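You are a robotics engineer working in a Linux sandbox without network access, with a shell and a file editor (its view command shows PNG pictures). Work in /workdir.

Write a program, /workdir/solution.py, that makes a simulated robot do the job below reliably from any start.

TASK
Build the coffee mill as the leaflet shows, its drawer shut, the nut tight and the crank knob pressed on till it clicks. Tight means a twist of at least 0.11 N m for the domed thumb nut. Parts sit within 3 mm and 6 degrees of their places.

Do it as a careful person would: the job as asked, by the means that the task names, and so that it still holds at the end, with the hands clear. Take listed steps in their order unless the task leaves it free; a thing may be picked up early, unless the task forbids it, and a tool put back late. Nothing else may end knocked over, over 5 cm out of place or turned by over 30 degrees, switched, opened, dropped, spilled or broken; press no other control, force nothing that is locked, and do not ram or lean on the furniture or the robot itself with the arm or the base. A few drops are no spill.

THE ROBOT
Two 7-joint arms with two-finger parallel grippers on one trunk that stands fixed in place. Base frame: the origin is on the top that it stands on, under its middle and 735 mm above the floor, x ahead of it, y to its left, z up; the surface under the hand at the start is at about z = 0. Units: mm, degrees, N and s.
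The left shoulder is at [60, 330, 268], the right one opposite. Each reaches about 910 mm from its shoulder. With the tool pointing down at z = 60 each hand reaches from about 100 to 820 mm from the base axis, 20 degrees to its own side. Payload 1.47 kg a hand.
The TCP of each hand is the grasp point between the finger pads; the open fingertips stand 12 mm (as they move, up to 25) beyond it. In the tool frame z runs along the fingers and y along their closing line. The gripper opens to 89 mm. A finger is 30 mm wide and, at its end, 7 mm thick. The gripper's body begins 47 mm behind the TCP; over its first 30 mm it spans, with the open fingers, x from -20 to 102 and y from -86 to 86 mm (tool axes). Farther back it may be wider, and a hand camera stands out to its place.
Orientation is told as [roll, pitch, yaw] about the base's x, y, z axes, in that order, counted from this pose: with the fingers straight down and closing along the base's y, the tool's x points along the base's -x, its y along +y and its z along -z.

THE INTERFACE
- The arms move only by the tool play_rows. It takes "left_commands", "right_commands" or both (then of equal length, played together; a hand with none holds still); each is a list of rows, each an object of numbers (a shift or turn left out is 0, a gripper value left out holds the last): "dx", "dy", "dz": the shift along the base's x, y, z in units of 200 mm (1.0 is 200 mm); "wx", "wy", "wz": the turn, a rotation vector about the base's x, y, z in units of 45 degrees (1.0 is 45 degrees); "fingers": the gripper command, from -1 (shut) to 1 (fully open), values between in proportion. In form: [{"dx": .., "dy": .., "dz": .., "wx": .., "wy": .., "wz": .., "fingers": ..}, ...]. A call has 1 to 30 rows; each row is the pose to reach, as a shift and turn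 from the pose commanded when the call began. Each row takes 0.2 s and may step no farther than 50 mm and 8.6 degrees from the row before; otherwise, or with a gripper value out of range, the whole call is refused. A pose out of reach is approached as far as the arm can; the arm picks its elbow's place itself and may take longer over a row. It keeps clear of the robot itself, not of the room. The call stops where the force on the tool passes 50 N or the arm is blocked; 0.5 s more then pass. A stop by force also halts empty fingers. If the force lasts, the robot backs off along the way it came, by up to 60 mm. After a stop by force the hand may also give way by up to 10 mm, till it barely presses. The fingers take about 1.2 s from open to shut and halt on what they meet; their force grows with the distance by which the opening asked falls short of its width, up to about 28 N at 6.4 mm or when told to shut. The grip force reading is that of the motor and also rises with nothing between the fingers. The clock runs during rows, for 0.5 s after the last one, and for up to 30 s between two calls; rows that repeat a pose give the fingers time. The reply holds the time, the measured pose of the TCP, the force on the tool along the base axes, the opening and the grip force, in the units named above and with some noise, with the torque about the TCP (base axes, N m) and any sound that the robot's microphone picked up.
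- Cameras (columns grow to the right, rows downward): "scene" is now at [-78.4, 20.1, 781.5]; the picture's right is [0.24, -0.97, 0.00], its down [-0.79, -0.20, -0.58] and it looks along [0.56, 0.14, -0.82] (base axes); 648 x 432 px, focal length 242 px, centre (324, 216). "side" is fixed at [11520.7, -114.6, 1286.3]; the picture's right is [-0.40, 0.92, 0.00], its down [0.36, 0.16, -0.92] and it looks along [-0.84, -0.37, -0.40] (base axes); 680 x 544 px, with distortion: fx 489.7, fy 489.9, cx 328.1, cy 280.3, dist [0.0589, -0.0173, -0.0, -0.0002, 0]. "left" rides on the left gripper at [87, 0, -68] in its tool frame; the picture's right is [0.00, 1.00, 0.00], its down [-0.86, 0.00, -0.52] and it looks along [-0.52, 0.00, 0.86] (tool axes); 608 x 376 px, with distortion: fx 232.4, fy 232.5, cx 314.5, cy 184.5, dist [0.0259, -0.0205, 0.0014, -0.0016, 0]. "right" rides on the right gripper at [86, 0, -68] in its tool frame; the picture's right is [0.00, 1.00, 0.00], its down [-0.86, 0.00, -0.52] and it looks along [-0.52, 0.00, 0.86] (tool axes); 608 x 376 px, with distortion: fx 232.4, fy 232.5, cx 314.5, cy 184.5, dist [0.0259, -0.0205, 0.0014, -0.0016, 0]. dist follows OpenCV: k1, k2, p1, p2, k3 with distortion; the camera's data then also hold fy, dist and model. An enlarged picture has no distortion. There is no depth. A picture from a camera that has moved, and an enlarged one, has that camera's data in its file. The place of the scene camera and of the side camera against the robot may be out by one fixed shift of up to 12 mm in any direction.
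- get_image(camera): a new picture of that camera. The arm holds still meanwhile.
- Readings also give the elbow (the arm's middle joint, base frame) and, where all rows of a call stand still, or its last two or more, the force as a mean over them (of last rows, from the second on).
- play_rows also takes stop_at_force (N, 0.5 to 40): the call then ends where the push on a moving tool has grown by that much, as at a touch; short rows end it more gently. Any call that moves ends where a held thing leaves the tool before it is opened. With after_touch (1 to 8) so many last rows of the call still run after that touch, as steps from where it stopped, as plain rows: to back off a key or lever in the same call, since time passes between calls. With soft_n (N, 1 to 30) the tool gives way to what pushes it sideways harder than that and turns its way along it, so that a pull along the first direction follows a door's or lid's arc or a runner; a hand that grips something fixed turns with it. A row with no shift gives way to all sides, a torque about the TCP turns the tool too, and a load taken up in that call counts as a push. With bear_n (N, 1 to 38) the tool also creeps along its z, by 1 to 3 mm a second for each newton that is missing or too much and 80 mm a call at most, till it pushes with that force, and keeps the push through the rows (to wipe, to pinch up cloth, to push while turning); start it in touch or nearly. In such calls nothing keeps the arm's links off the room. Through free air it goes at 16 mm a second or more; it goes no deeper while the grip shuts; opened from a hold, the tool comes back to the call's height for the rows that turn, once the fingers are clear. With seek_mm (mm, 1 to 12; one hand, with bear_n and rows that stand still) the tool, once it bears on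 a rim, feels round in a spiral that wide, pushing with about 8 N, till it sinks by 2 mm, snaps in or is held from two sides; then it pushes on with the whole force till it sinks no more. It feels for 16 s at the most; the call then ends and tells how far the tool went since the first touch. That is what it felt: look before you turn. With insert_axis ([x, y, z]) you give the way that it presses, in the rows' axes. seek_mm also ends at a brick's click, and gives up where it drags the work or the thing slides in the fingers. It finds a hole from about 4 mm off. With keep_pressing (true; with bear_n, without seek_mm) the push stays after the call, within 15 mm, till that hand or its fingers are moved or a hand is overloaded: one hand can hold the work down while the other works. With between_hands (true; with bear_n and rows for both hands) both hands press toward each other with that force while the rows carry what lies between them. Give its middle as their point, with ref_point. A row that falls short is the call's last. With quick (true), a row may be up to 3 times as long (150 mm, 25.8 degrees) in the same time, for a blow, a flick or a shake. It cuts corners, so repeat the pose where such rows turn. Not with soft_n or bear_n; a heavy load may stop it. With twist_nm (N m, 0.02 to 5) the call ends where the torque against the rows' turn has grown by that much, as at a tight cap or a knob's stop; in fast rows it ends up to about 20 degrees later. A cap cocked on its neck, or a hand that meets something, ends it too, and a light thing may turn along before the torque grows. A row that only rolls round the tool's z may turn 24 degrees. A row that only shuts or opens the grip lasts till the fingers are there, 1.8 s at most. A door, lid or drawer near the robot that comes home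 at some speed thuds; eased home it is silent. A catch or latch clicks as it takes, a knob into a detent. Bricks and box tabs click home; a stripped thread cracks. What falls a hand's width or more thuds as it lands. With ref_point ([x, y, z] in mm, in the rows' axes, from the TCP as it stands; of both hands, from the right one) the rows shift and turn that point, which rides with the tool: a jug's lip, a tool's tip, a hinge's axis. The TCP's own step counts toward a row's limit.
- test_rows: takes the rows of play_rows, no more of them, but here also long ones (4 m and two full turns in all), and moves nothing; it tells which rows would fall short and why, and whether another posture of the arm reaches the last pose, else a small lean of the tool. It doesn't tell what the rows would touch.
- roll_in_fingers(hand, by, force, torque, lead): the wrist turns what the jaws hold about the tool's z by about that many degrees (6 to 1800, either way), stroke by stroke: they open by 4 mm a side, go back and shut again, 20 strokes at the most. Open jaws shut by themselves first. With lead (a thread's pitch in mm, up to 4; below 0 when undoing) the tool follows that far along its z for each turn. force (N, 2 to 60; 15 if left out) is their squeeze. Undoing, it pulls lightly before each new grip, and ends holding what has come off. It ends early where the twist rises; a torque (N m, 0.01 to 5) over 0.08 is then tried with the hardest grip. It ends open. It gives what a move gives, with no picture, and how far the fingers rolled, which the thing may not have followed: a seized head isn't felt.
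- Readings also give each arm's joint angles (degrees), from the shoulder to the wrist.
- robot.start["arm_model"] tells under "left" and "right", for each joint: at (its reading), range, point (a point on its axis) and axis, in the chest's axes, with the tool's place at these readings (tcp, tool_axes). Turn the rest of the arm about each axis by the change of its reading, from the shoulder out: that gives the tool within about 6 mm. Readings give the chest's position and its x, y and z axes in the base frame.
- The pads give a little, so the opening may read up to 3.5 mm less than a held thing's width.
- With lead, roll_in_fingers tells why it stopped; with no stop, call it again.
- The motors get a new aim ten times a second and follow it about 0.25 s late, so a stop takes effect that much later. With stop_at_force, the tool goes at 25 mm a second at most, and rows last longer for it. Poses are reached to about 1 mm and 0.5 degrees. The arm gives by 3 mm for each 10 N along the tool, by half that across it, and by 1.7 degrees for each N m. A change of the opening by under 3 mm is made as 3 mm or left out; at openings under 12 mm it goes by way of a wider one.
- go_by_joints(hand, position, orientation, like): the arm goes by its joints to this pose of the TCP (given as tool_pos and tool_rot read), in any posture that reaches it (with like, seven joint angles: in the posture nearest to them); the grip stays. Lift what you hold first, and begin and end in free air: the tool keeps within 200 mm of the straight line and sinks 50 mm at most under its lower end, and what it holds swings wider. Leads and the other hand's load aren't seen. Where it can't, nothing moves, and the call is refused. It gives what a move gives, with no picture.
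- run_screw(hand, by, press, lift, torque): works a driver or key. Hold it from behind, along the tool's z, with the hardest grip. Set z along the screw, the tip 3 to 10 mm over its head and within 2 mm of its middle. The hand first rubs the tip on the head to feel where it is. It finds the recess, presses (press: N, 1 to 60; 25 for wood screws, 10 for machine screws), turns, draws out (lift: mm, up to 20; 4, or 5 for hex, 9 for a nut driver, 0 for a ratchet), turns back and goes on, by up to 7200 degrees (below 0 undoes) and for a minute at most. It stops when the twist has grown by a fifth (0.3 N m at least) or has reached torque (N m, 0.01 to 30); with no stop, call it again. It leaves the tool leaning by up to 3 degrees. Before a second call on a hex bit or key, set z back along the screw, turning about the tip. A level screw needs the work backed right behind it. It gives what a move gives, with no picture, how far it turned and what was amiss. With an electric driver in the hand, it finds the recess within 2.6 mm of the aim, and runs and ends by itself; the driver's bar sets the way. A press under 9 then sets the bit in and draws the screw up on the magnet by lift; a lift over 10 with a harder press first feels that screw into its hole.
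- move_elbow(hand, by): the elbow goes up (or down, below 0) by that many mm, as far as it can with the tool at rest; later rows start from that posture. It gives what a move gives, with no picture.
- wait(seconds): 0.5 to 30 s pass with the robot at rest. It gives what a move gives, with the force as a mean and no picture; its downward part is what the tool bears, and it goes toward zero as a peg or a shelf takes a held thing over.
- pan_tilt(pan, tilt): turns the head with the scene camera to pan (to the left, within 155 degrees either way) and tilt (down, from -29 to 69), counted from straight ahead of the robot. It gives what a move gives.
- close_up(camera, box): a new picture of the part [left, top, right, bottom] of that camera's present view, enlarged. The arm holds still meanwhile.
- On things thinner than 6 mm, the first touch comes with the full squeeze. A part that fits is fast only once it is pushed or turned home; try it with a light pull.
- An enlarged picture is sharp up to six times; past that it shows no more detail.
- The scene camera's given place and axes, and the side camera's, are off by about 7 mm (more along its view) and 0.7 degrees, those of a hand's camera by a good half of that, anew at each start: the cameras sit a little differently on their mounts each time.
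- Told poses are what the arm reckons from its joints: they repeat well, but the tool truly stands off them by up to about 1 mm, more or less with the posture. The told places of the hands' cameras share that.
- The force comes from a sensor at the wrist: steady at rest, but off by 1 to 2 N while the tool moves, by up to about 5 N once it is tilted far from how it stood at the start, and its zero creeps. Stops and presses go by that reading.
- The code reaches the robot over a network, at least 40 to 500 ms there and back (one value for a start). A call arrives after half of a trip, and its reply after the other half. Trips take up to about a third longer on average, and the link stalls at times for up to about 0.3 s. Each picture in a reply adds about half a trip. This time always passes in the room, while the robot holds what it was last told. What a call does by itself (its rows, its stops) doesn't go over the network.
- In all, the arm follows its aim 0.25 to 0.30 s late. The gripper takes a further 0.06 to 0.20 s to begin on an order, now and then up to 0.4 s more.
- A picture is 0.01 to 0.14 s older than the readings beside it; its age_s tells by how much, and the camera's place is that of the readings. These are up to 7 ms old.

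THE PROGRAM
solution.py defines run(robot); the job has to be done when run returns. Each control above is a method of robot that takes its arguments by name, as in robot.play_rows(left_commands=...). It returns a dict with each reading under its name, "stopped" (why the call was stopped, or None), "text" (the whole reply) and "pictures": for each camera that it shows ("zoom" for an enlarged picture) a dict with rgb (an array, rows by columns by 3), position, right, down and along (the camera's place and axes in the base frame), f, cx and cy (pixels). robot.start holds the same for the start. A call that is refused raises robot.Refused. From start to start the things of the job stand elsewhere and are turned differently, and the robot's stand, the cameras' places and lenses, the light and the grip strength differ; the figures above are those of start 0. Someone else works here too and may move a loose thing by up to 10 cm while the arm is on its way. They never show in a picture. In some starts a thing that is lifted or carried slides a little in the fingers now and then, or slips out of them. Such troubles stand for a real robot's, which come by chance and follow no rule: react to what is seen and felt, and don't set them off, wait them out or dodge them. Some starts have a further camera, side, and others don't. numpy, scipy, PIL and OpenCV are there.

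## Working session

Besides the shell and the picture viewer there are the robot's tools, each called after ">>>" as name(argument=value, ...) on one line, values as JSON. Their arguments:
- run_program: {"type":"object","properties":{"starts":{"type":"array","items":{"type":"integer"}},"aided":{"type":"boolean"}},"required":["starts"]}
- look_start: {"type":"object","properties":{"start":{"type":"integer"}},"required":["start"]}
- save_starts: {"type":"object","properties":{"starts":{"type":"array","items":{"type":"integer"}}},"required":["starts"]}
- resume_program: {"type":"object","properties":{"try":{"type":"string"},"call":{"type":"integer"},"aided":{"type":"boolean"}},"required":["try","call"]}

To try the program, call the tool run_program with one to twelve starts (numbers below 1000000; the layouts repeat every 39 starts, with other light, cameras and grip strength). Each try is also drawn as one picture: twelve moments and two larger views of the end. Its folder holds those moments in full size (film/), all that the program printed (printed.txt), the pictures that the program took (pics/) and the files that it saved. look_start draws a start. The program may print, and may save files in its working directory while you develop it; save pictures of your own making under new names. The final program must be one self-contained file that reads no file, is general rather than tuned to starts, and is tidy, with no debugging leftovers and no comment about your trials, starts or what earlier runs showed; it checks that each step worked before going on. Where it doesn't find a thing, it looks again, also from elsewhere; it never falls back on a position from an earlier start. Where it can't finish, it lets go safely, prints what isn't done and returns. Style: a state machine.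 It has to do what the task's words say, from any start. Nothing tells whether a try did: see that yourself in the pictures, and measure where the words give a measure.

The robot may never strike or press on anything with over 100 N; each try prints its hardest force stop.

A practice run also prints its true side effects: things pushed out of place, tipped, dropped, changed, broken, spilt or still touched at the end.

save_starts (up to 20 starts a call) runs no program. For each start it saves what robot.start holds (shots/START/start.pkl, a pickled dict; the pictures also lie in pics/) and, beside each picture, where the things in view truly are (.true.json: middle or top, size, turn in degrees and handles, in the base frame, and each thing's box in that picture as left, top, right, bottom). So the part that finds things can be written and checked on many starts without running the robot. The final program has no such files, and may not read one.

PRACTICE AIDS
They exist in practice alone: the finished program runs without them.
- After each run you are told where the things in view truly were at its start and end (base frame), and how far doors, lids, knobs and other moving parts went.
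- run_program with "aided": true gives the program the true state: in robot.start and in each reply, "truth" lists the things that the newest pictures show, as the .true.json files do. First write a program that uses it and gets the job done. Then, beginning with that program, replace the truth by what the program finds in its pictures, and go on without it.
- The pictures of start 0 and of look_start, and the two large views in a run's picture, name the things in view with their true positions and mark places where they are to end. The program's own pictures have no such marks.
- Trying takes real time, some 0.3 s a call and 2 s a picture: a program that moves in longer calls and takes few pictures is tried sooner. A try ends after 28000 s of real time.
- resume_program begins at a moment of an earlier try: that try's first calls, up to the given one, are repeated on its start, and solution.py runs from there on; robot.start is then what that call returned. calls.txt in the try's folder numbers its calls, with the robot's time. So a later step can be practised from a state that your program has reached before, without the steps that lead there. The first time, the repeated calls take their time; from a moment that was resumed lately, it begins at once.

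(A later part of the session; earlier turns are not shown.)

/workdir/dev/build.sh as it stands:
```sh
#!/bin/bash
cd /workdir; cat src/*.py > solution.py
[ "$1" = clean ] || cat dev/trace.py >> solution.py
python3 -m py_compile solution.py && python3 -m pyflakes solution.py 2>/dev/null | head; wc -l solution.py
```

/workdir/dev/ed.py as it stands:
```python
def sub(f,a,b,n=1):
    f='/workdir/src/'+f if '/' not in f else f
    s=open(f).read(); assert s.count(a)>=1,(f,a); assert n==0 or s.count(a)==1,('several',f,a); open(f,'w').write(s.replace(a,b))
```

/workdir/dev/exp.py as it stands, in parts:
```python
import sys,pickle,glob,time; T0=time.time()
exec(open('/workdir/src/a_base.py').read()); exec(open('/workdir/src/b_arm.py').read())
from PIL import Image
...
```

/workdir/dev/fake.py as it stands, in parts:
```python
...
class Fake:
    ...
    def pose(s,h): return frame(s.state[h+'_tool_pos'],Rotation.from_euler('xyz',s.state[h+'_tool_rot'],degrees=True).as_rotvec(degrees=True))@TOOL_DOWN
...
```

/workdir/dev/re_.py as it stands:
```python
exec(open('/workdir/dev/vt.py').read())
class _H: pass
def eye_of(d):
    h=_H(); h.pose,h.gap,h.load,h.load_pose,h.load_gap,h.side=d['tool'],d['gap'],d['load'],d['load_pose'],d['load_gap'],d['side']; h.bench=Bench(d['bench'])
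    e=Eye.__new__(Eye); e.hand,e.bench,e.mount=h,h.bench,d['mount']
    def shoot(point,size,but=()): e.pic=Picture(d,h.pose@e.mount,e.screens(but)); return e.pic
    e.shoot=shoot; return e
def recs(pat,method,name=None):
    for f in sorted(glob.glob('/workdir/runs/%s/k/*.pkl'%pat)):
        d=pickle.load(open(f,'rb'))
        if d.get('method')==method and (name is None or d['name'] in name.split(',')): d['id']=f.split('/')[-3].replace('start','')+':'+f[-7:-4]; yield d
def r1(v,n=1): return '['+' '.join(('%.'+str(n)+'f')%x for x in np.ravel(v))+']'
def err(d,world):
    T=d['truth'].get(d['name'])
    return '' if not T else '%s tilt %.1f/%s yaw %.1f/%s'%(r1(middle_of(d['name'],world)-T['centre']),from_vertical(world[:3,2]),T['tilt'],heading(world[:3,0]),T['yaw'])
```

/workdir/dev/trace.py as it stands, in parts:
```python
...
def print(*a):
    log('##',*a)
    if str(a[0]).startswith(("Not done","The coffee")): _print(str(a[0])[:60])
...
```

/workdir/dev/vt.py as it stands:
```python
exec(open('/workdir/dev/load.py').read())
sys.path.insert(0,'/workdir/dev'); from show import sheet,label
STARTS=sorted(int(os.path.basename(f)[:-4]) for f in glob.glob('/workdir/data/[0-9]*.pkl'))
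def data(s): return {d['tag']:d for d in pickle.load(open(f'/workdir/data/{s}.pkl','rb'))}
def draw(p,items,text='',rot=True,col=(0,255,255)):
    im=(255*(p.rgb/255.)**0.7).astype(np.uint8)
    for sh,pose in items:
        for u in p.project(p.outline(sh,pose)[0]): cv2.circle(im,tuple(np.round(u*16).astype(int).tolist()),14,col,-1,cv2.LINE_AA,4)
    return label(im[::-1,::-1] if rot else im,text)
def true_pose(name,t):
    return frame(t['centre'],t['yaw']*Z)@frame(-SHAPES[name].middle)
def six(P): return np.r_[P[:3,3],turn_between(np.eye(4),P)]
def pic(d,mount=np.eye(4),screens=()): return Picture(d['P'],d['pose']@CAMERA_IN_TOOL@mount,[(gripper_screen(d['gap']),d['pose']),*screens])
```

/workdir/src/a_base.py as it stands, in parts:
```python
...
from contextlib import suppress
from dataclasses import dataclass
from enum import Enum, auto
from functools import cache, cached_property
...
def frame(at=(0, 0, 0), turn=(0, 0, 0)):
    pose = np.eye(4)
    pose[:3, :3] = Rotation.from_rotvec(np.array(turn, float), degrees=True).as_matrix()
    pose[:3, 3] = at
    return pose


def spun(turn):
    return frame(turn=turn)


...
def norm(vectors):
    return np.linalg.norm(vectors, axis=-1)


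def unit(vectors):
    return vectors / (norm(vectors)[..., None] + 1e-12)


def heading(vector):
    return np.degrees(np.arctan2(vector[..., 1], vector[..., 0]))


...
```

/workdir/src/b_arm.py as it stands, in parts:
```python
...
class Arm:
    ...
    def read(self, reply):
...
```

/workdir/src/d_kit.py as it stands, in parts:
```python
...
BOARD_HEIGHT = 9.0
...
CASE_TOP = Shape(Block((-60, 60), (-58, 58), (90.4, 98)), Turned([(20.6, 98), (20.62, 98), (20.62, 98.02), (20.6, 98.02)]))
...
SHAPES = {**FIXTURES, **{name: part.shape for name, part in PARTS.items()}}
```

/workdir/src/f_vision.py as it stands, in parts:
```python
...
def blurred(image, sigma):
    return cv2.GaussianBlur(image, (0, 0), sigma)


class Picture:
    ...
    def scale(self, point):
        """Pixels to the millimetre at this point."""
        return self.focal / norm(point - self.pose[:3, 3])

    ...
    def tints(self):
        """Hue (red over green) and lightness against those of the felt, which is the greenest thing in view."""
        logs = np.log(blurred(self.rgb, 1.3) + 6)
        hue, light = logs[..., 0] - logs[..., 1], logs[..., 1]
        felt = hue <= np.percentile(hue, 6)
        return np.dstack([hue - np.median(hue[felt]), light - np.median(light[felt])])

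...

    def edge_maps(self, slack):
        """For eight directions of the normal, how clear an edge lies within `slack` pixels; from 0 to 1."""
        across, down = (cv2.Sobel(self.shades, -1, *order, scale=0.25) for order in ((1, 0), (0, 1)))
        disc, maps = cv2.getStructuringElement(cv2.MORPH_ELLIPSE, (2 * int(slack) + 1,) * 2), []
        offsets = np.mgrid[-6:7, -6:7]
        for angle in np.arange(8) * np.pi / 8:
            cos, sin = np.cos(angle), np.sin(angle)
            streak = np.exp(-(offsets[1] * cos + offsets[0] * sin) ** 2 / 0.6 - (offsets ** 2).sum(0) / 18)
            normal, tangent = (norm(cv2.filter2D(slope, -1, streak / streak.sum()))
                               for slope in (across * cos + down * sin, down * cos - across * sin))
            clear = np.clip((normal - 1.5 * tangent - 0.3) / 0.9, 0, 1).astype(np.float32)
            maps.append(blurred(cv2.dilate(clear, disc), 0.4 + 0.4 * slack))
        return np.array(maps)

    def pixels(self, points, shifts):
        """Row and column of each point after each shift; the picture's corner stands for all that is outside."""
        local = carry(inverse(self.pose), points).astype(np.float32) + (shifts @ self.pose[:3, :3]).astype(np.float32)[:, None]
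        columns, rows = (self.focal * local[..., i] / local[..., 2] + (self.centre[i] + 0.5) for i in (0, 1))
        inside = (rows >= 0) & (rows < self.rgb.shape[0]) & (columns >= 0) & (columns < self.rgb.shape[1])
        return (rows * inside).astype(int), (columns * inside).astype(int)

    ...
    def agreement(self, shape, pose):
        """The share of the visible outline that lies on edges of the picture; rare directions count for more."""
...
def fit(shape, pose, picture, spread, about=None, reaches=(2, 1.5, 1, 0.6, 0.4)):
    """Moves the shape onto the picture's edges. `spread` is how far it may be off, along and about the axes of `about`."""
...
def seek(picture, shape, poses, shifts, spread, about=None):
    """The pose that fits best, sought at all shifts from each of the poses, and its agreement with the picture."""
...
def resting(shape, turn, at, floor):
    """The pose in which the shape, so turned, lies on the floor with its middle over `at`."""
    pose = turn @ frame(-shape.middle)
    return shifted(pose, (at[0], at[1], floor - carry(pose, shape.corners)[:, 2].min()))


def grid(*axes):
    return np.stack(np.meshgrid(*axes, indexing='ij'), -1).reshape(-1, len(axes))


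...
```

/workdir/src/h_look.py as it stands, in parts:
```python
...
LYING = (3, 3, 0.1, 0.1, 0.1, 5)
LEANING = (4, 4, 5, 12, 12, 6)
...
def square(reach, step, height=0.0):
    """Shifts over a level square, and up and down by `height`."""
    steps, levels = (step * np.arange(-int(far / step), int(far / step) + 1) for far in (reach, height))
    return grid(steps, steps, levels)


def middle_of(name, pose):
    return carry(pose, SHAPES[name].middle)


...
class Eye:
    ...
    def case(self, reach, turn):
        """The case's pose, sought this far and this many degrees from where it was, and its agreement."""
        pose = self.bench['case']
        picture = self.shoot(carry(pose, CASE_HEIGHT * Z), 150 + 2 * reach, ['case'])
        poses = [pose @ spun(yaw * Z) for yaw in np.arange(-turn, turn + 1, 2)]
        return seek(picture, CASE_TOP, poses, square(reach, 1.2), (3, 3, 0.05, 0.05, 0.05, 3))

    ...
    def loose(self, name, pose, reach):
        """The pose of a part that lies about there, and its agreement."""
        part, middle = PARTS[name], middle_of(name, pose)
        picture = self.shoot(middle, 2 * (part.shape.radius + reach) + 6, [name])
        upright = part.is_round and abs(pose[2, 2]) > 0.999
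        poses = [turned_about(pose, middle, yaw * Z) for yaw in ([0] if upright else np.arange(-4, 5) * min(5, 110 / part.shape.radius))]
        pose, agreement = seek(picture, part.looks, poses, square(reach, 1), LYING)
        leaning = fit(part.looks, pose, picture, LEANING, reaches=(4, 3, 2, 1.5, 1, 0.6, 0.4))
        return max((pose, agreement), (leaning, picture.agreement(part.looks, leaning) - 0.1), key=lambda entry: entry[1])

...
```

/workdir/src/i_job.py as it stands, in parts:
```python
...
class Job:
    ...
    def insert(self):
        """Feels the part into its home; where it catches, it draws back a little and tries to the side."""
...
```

View /tmp/a.png

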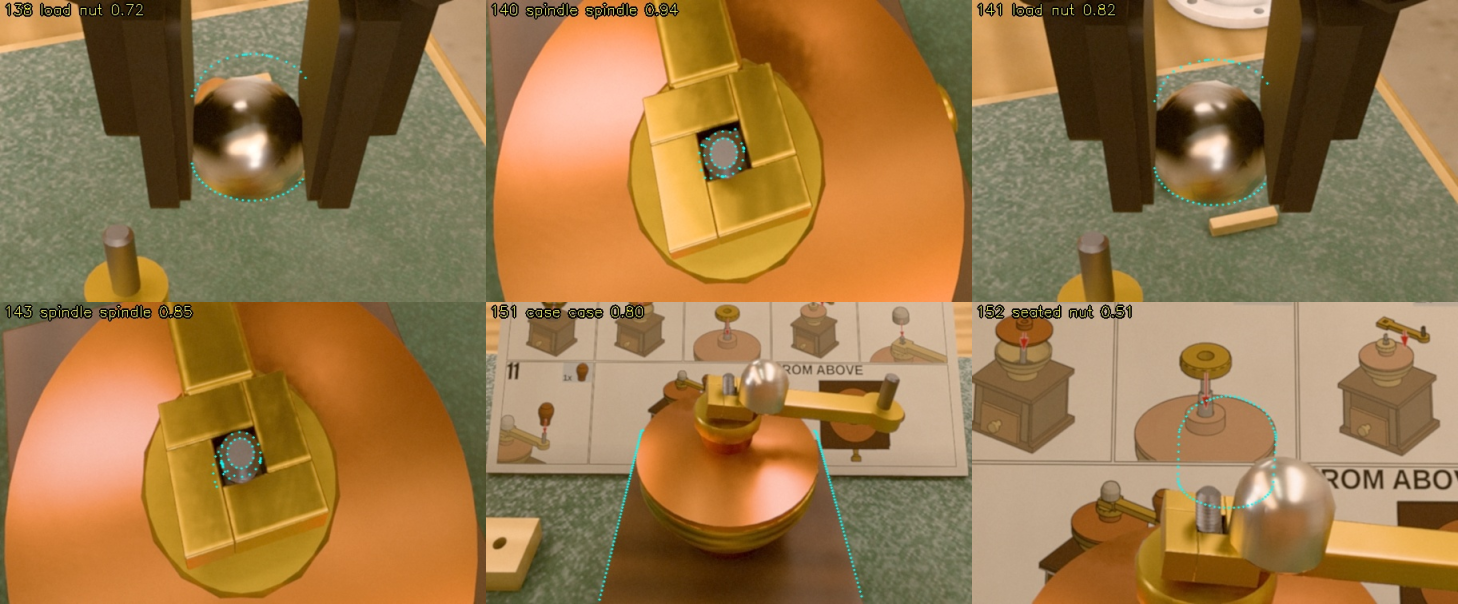

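```bash
cd /workdir; cat > /tmp/e.py <<'EOF'
import sys; sys.path.insert(0,'/workdir/dev')
from ed import sub
sub('f_vision.py','''    def edge_maps(self, slack):''','''    def in_hue(self, point):
        """A copy whose only edges are those between the felt's green and all else."""
        copy = copy_of(self)
        copy.shades = blurred(np.dstack([8 * np.clip(self.tints[..., 0] / 0.25, 0, 1)] * 3), 0.5 * self.scale(point))
        return copy

    def edge_maps(self, slack):''')
sub('a_base.py',"from dataclasses import dataclass\n","from copy import copy as copy_of\nfrom dataclasses import dataclass\n")
sub('h_look.py','''        upright = part.is_round''','''        if part.glint:
            return seek(picture.in_hue(middle), part.glint, [pose], square(reach, 1), LYING)
        upright = part.is_round''')
sub('h_look.py','''        pose, agreement = seek(picture, part.looks, poses, square(reach, 1), LYING)
        leaning = fit(part.looks, pose, picture, LEANING, reaches=(4, 3, 2, 1.5, 1, 0.6, 0.4))
        return max((pose, agreement), (leaning, picture.agreement(part.looks, leaning) - 0.1), key=lambda entry: entry[1])''','''        pose, agreement = seek(picture, part.shape, poses, square(reach, 1), LYING)
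        leaning = fit(part.shape, pose, picture, LEANING, reaches=(4, 3, 2, 1.5, 1, 0.6, 0.4))
        return max((pose, agreement), (leaning, picture.agreement(part.shape, leaning) - 0.1), key=lambda entry: entry[1])''')
sub('h_look.py','''        return seek(picture, CASE_TOP, poses, square(reach, 1.2), (3, 3, 0.05, 0.05, 0.05, 3))''','''        pose, agreement = seek(picture, CASE_TOP, poses, square(reach, 1.2), (3, 3, 1.5, 0.05, 0.05, 3))
        return resting(SHAPES['case'], spun(heading(pose[:3, 0]) * Z), middle_of('case', pose), BOARD_HEIGHT), agreement''')
EOF
python3 /tmp/e.py; dev/build.sh; cat > /tmp/t.py <<'EOF'
exec(open('/workdir/dev/re_.py').read())
E=[]
for d in recs('032_start*','loose','nut'):
    T=d['truth'].get('nut')
    if not T or T['tilt']>2: continue
    c=np.array(T['centre']); p0=d['args'][1]; dist=norm((d['tool']@d['mount'])[:3,3]-c)
    e=eye_of(d); near=norm(p0[:3,3]-c)<20
    p,a=e.loose('nut',frame(np.r_[p0[:2,3],9]),8)
    E.append((near,dist,a,*(middle_of('nut',p)-c)[:2]))
    if near and dist<300 and len(E)<400: print(d['id'],'%.0f %.2f'%(dist,a),r1(middle_of('nut',p)-c),end=' | ')
E=np.array(E); print()
for m in ((E[:,0]>0)&(E[:,1]<300),(E[:,0]>0)&(E[:,1]>300),E[:,0]==0): print(m.sum(),np.percentile(E[m,2],[0,10,50,90,100]).round(2),np.percentile(norm(E[m,3:]),[50,90,100]).round(1))
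EOF
python3 /tmp/t.py
```

```text
1896 solution.py
032_0:054 177 0.58 [2.5 -1.1 0.0] | 032_0:058 186 0.62 [-1.5 2.1 0.0] | 032_0:062 180 0.64 [-1.7 2.0 0.0] | 032_0:066 185 0.63 [-1.6 2.2 0.0] | 032_0:074 186 0.63 [-1.4 2.1 0.0] | 032_0:089 186 0.63 [-1.6 1.9 0.0] | 032_0:093 186 0.62 [-1.5 2.3 0.0] | 032_0:097 186 0.62 [-1.4 2.1 0.0] | 032_0:105 186 0.62 [-1.4 1.9 0.0] | 032_0:119 186 0.63 [-1.6 2.1 0.0] | 032_0:123 186 0.64 [-1.4 1.9 0.0] | 032_0:127 186 0.65 [-1.6 2.0 0.0] | 032_0:135 186 0.62 [-1.6 2.0 0.0] | 032_0:149 186 0.63 [-1.6 2.2 0.0] | 032_0:153 186 0.63 [-1.5 2.1 0.0] | 032_0:157 186 0.64 [-1.6 1.9 0.0] | 032_0:165 187 0.60 [-1.6 2.1 0.0] | 032_0:184 180 0.64 [-1.5 1.9 0.0] | 032_0:188 186 0.60 [-1.8 2.2 0.0] | 032_0:196 186 0.60 [-1.4 2.2 0.0] | 032_0:210 185 0.61 [-1.4 2.1 0.0] | 032_0:214 184 0.66 [-1.8 1.9 0.0] | 032_0:218 186 0.61 [-1.6 2.0 0.0] | 032_0:226 183 0.63 [-1.5 2.0 0.0] | 032_0:230 191 0.68 [-1.7 2.2 0.0] | 032_0:243 186 0.63 [-1.7 2.1 0.0] | 032_0:247 186 0.66 [-1.8 1.9 0.0] | 032_0:251 185 0.65 [-1.6 1.9 0.0] | 032_0:259 186 0.65 [-1.5 2.3 0.0] | 032_1:069 174 0.48 [2.5 -1.2 0.0] | 032_1:074 185 0.55 [-0.4 4.4 -0.0] | 032_1:080 184 0.53 [-0.7 4.1 -0.0] | 032_1:084 184 0.57 [-0.5 4.5 -0.0] | 032_1:089 185 0.53 [-0.1 4.3 -0.0] | 032_1:102 175 0.50 [2.4 -0.9 0.0] | 032_1:107 185 0.52 [-0.6 4.4 -0.0] | 032_1:113 184 0.59 [-0.4 4.4 0.0] | 032_1:117 184 0.53 [-0.4 4.2 -0.0] | 032_1:122 184 0.52 [-0.4 4.4 -0.0] | 032_1:135 173 0.47 [2.5 -1.0 0.0] | 032_1:136 182 0.59 [0.9 -0.1 0.0] | 032_1:137 182 0.53 [0.4 0.2 0.0] | 032_1:147 179 0.47 [3.6 -0.1 0.0] | 032_2:075 176 0.64 [2.7 -2.8 0.0] | 032_2:076 191 0.12 [20.6 -5.6 -0.0] | 032_2:077 190 0.18 [8.6 -2.7 -0.0] | 032_2:081 184 0.50 [-0.4 -2.6 0.0] | 032_2:085 178 0.50 [-1.2 0.4 0.0] | 032_2:089 187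 0.54 [-1.0 0.1 0.0] | 032_2:096 183 0.51 [-0.9 0.3 0.0] | 032_2:111 185 0.51 [0.9 -0.7 0.0] | 032_2:119 184 0.64 [0.0 -0.0 0.0] | 032_2:126 183 0.52 [-1.1 0.3 0.0] | 032_2:139 184 0.47 [-0.5 -2.6 0.0] | 032_2:147 188 0.47 [-0.4 -2.6 0.0] | 032_2:154 184 0.49 [-0.6 -2.7 0.0] | 032_2:168 177 0.49 [-0.4 -2.6 0.0] | 032_2:172 186 0.53 [-1.2 0.0 0.0] | 032_2:179 184 0.49 [-0.6 -2.6 0.0] | 032_2:194 178 0.48 [-0.5 -2.5 0.0] | 032_2:198 187 0.48 [-0.6 -2.5 0.0] | 032_2:205 183 0.51 [-0.9 0.1 0.0] | 032_2:218 184 0.50 [-1.2 0.1 0.0] | 032_2:222 177 0.44 [-0.3 -2.5 0.0] | 032_2:226 184 0.55 [0.9 -0.6 0.0] | 032_2:233 184 0.51 [-1.0 0.2 0.0] | 032_5:064 182 0.56 [0.3 -1.3 0.0] | 
67 [0.12 0.48 0.57 0.64 0.68] [ 2.6  4.4 21.3]
64 [0.29 0.57 0.65 0.72 0.79] [3.7 5.  8.3]
117 [0.   0.02 0.37 0.6  0.68] [578.4 756.4 855.3]
```

```bash
cd /workdir; cat > /tmp/t.py <<'EOF'
exec(open('/workdir/dev/re_.py').read())
def ml(pic,centre,R,shifts,thr,h0):
    view=unit(pic.pose[:3,3]-centre); side=unit(np.cross(view,X)); ab=grid(*[np.linspace(-1.35,1.35,23)]*2); ab=ab[norm(ab)<1.36]
    offs=ab@[side,np.cross(view,side)]; facing=np.sqrt(np.maximum(1-norm(ab)**2,0))
    up=2*facing*(offs[:,2]+facing*view[2])-view[2]
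    exp=np.clip((up-thr)/0.3+0.5,0,1)
    tone=np.clip((pic.tints[...,0]-h0)/0.12,0,1)
    obs=tone[pic.pixels(centre+R*offs,shifts)]
    return obs@exp/exp.sum()-obs@(1-exp)/(1-exp).sum()
D=[];seen=set()
for d in recs('032_start*','loose','nut'):
    T=d['truth'].get('nut')
    if not T or T['tilt']>2 or T['centre'][2]>25: continue
    c=np.array(T['centre']); p0=d['args'][1]; eye=(d['tool']@d['mount'])[:3,3]; key=(d['id'][:5],*np.round(eye/20),*np.round(p0[:2,3]/30))
    if key in seen: continue
    seen.add(key); e=eye_of(d); D.append((d['id'],e.shoot(0,0,['nut']),c,p0[:3,3],norm(eye-c)))
S=square(10,0.5)
for zc,R,thr,h0 in ((8.8,11.2,-0.1,0.08),(8.8,11.2,-0.3,0.08),(10,11.2,-0.3,0.08),(10,11.2,-0.1,0.12),(11,11.2,-0.2,0.12),(10,11.8,-0.2,0.12),(10,11.2,-0.3,0.16)):
    E=[]
    for id,pic,c,p0,dist in D:
        cen=np.r_[p0[:2],9+zc]; m=ml(pic,cen,R,S,thr,h0); k=m.argmax(); er=(cen+S[k]-c)[:2]; fw=unit((c-pic.pose[:3,3])[:2])
        E.append((norm(p0[:2]-c[:2])<9,dist,m[k],*er,er@fw))
    E=np.array(E); print(zc,R,thr,h0,end=': ')
    for m in ((E[:,0]>0)&(E[:,1]<300),(E[:,0]>0)&(E[:,1]>300),norm(E[:,3:5])>30): print(m.sum(),np.percentile(E[m,2],[0,50,100]).round(2),np.percentile(norm(E[m,3:5]),[50,90,100]).round(1),'%.1f'%E[m,5].mean(),end=' | ')
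    print()
for (id,*_),e in zip(D,E):
    if e[0] and e[1]<300: print(id,e.round(2))
EOF
python3 /tmp/t.py
```

```text
8.8 11.2 -0.1 0.08: 13 [0.59 0.71 0.75] [1.4 3.5 4.6] -1.3 | 20 [0.24 0.72 0.75] [2.1 3.9 4.5] 0.1 | 39 [-0.    0.13  0.63] [573.2 790.3 850.8] -559.6 | 
8.8 11.2 -0.3 0.08: 13 [0.63 0.75 0.82] [1.4 3.4 3.7] -0.5 | 20 [0.22 0.78 0.81] [2.  3.5 4.4] 0.5 | 39 [-0.    0.13  0.6 ] [573.2 790.3 850.5] -559.7 | 
10 11.2 -0.3 0.08: 13 [0.65 0.76 0.83] [1.4 3.  4. ] -1.1 | 20 [0.21 0.78 0.81] [2.4 3.1 3.8] 0.3 | 39 [-0.    0.14  0.6 ] [571.4 790.  851.2] -559.3 | 
10 11.2 -0.1 0.12: 13 [0.65 0.72 0.78] [1.8 3.6 4.6] -1.0 | 20 [0.19 0.69 0.78] [1.6 3.9 5.6] -0.0 | 39 [0.   0.15 0.64] [568.  789.8 851.2] -557.5 | 
11 11.2 -0.2 0.12: 13 [0.69 0.76 0.81] [2.2 3.6 3.7] -1.4 | 20 [0.17 0.73 0.82] [1.9 3.9 7.5] -0.4 | 39 [0.   0.16 0.64] [567.9 789.6 850.1] -557.0 | 
10 11.8 -0.2 0.12: 13 [0.75 0.81 0.87] [1.3 3.1 3.2] -0.8 | 20 [0.16 0.8  0.88] [2.1 4.1 9. ] -0.2 | 39 [-0.    0.13  0.64] [568.  790.2 850.8] -557.7 | 
10 11.2 -0.3 0.16: 13 [0.7  0.75 0.83] [0.9 3.5 3.7] -0.4 | 20 [0.14 0.7  0.82] [1.6 4.4 7. ] 0.2 | 39 [0.   0.13 0.61] [567.2 789.8 851.2] -557.3 | 
032_0:054 [  1.   177.03   0.83  -0.37  -0.04   0.37]
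032_0:058 [  1.   186.08   0.79   0.01   0.18  -0.09]
032_0:180 [  1.   177.3    0.79  -0.18  -0.22  -0.05]
032_1:069 [  1.   174.17   0.73  -0.25   0.31   0.27]
032_1:074 [  1.   184.61   0.73   0.46   3.64  -1.93]
032_1:135 [  1.   173.36   0.7   -0.29   1.69   0.32]
032_1:136 [  1.   182.15   0.71   0.05   3.71  -1.55]
032_1:137 [  1.   181.83   0.71   0.4    2.69  -2.42]
032_2:075 [  1.   175.65   0.74   1.08  -0.83  -1.23]
032_2:081 [  1.   184.12   0.78   0.76  -0.66   0.24]
032_2:085 [  1.   178.06   0.79   0.85  -0.35   0.48]
032_2:115 [  1.   177.59   0.79   0.77  -0.48   0.33]
032_5:064 [  1.   182.3    0.75   0.39  -0.12  -0.4 ]
```

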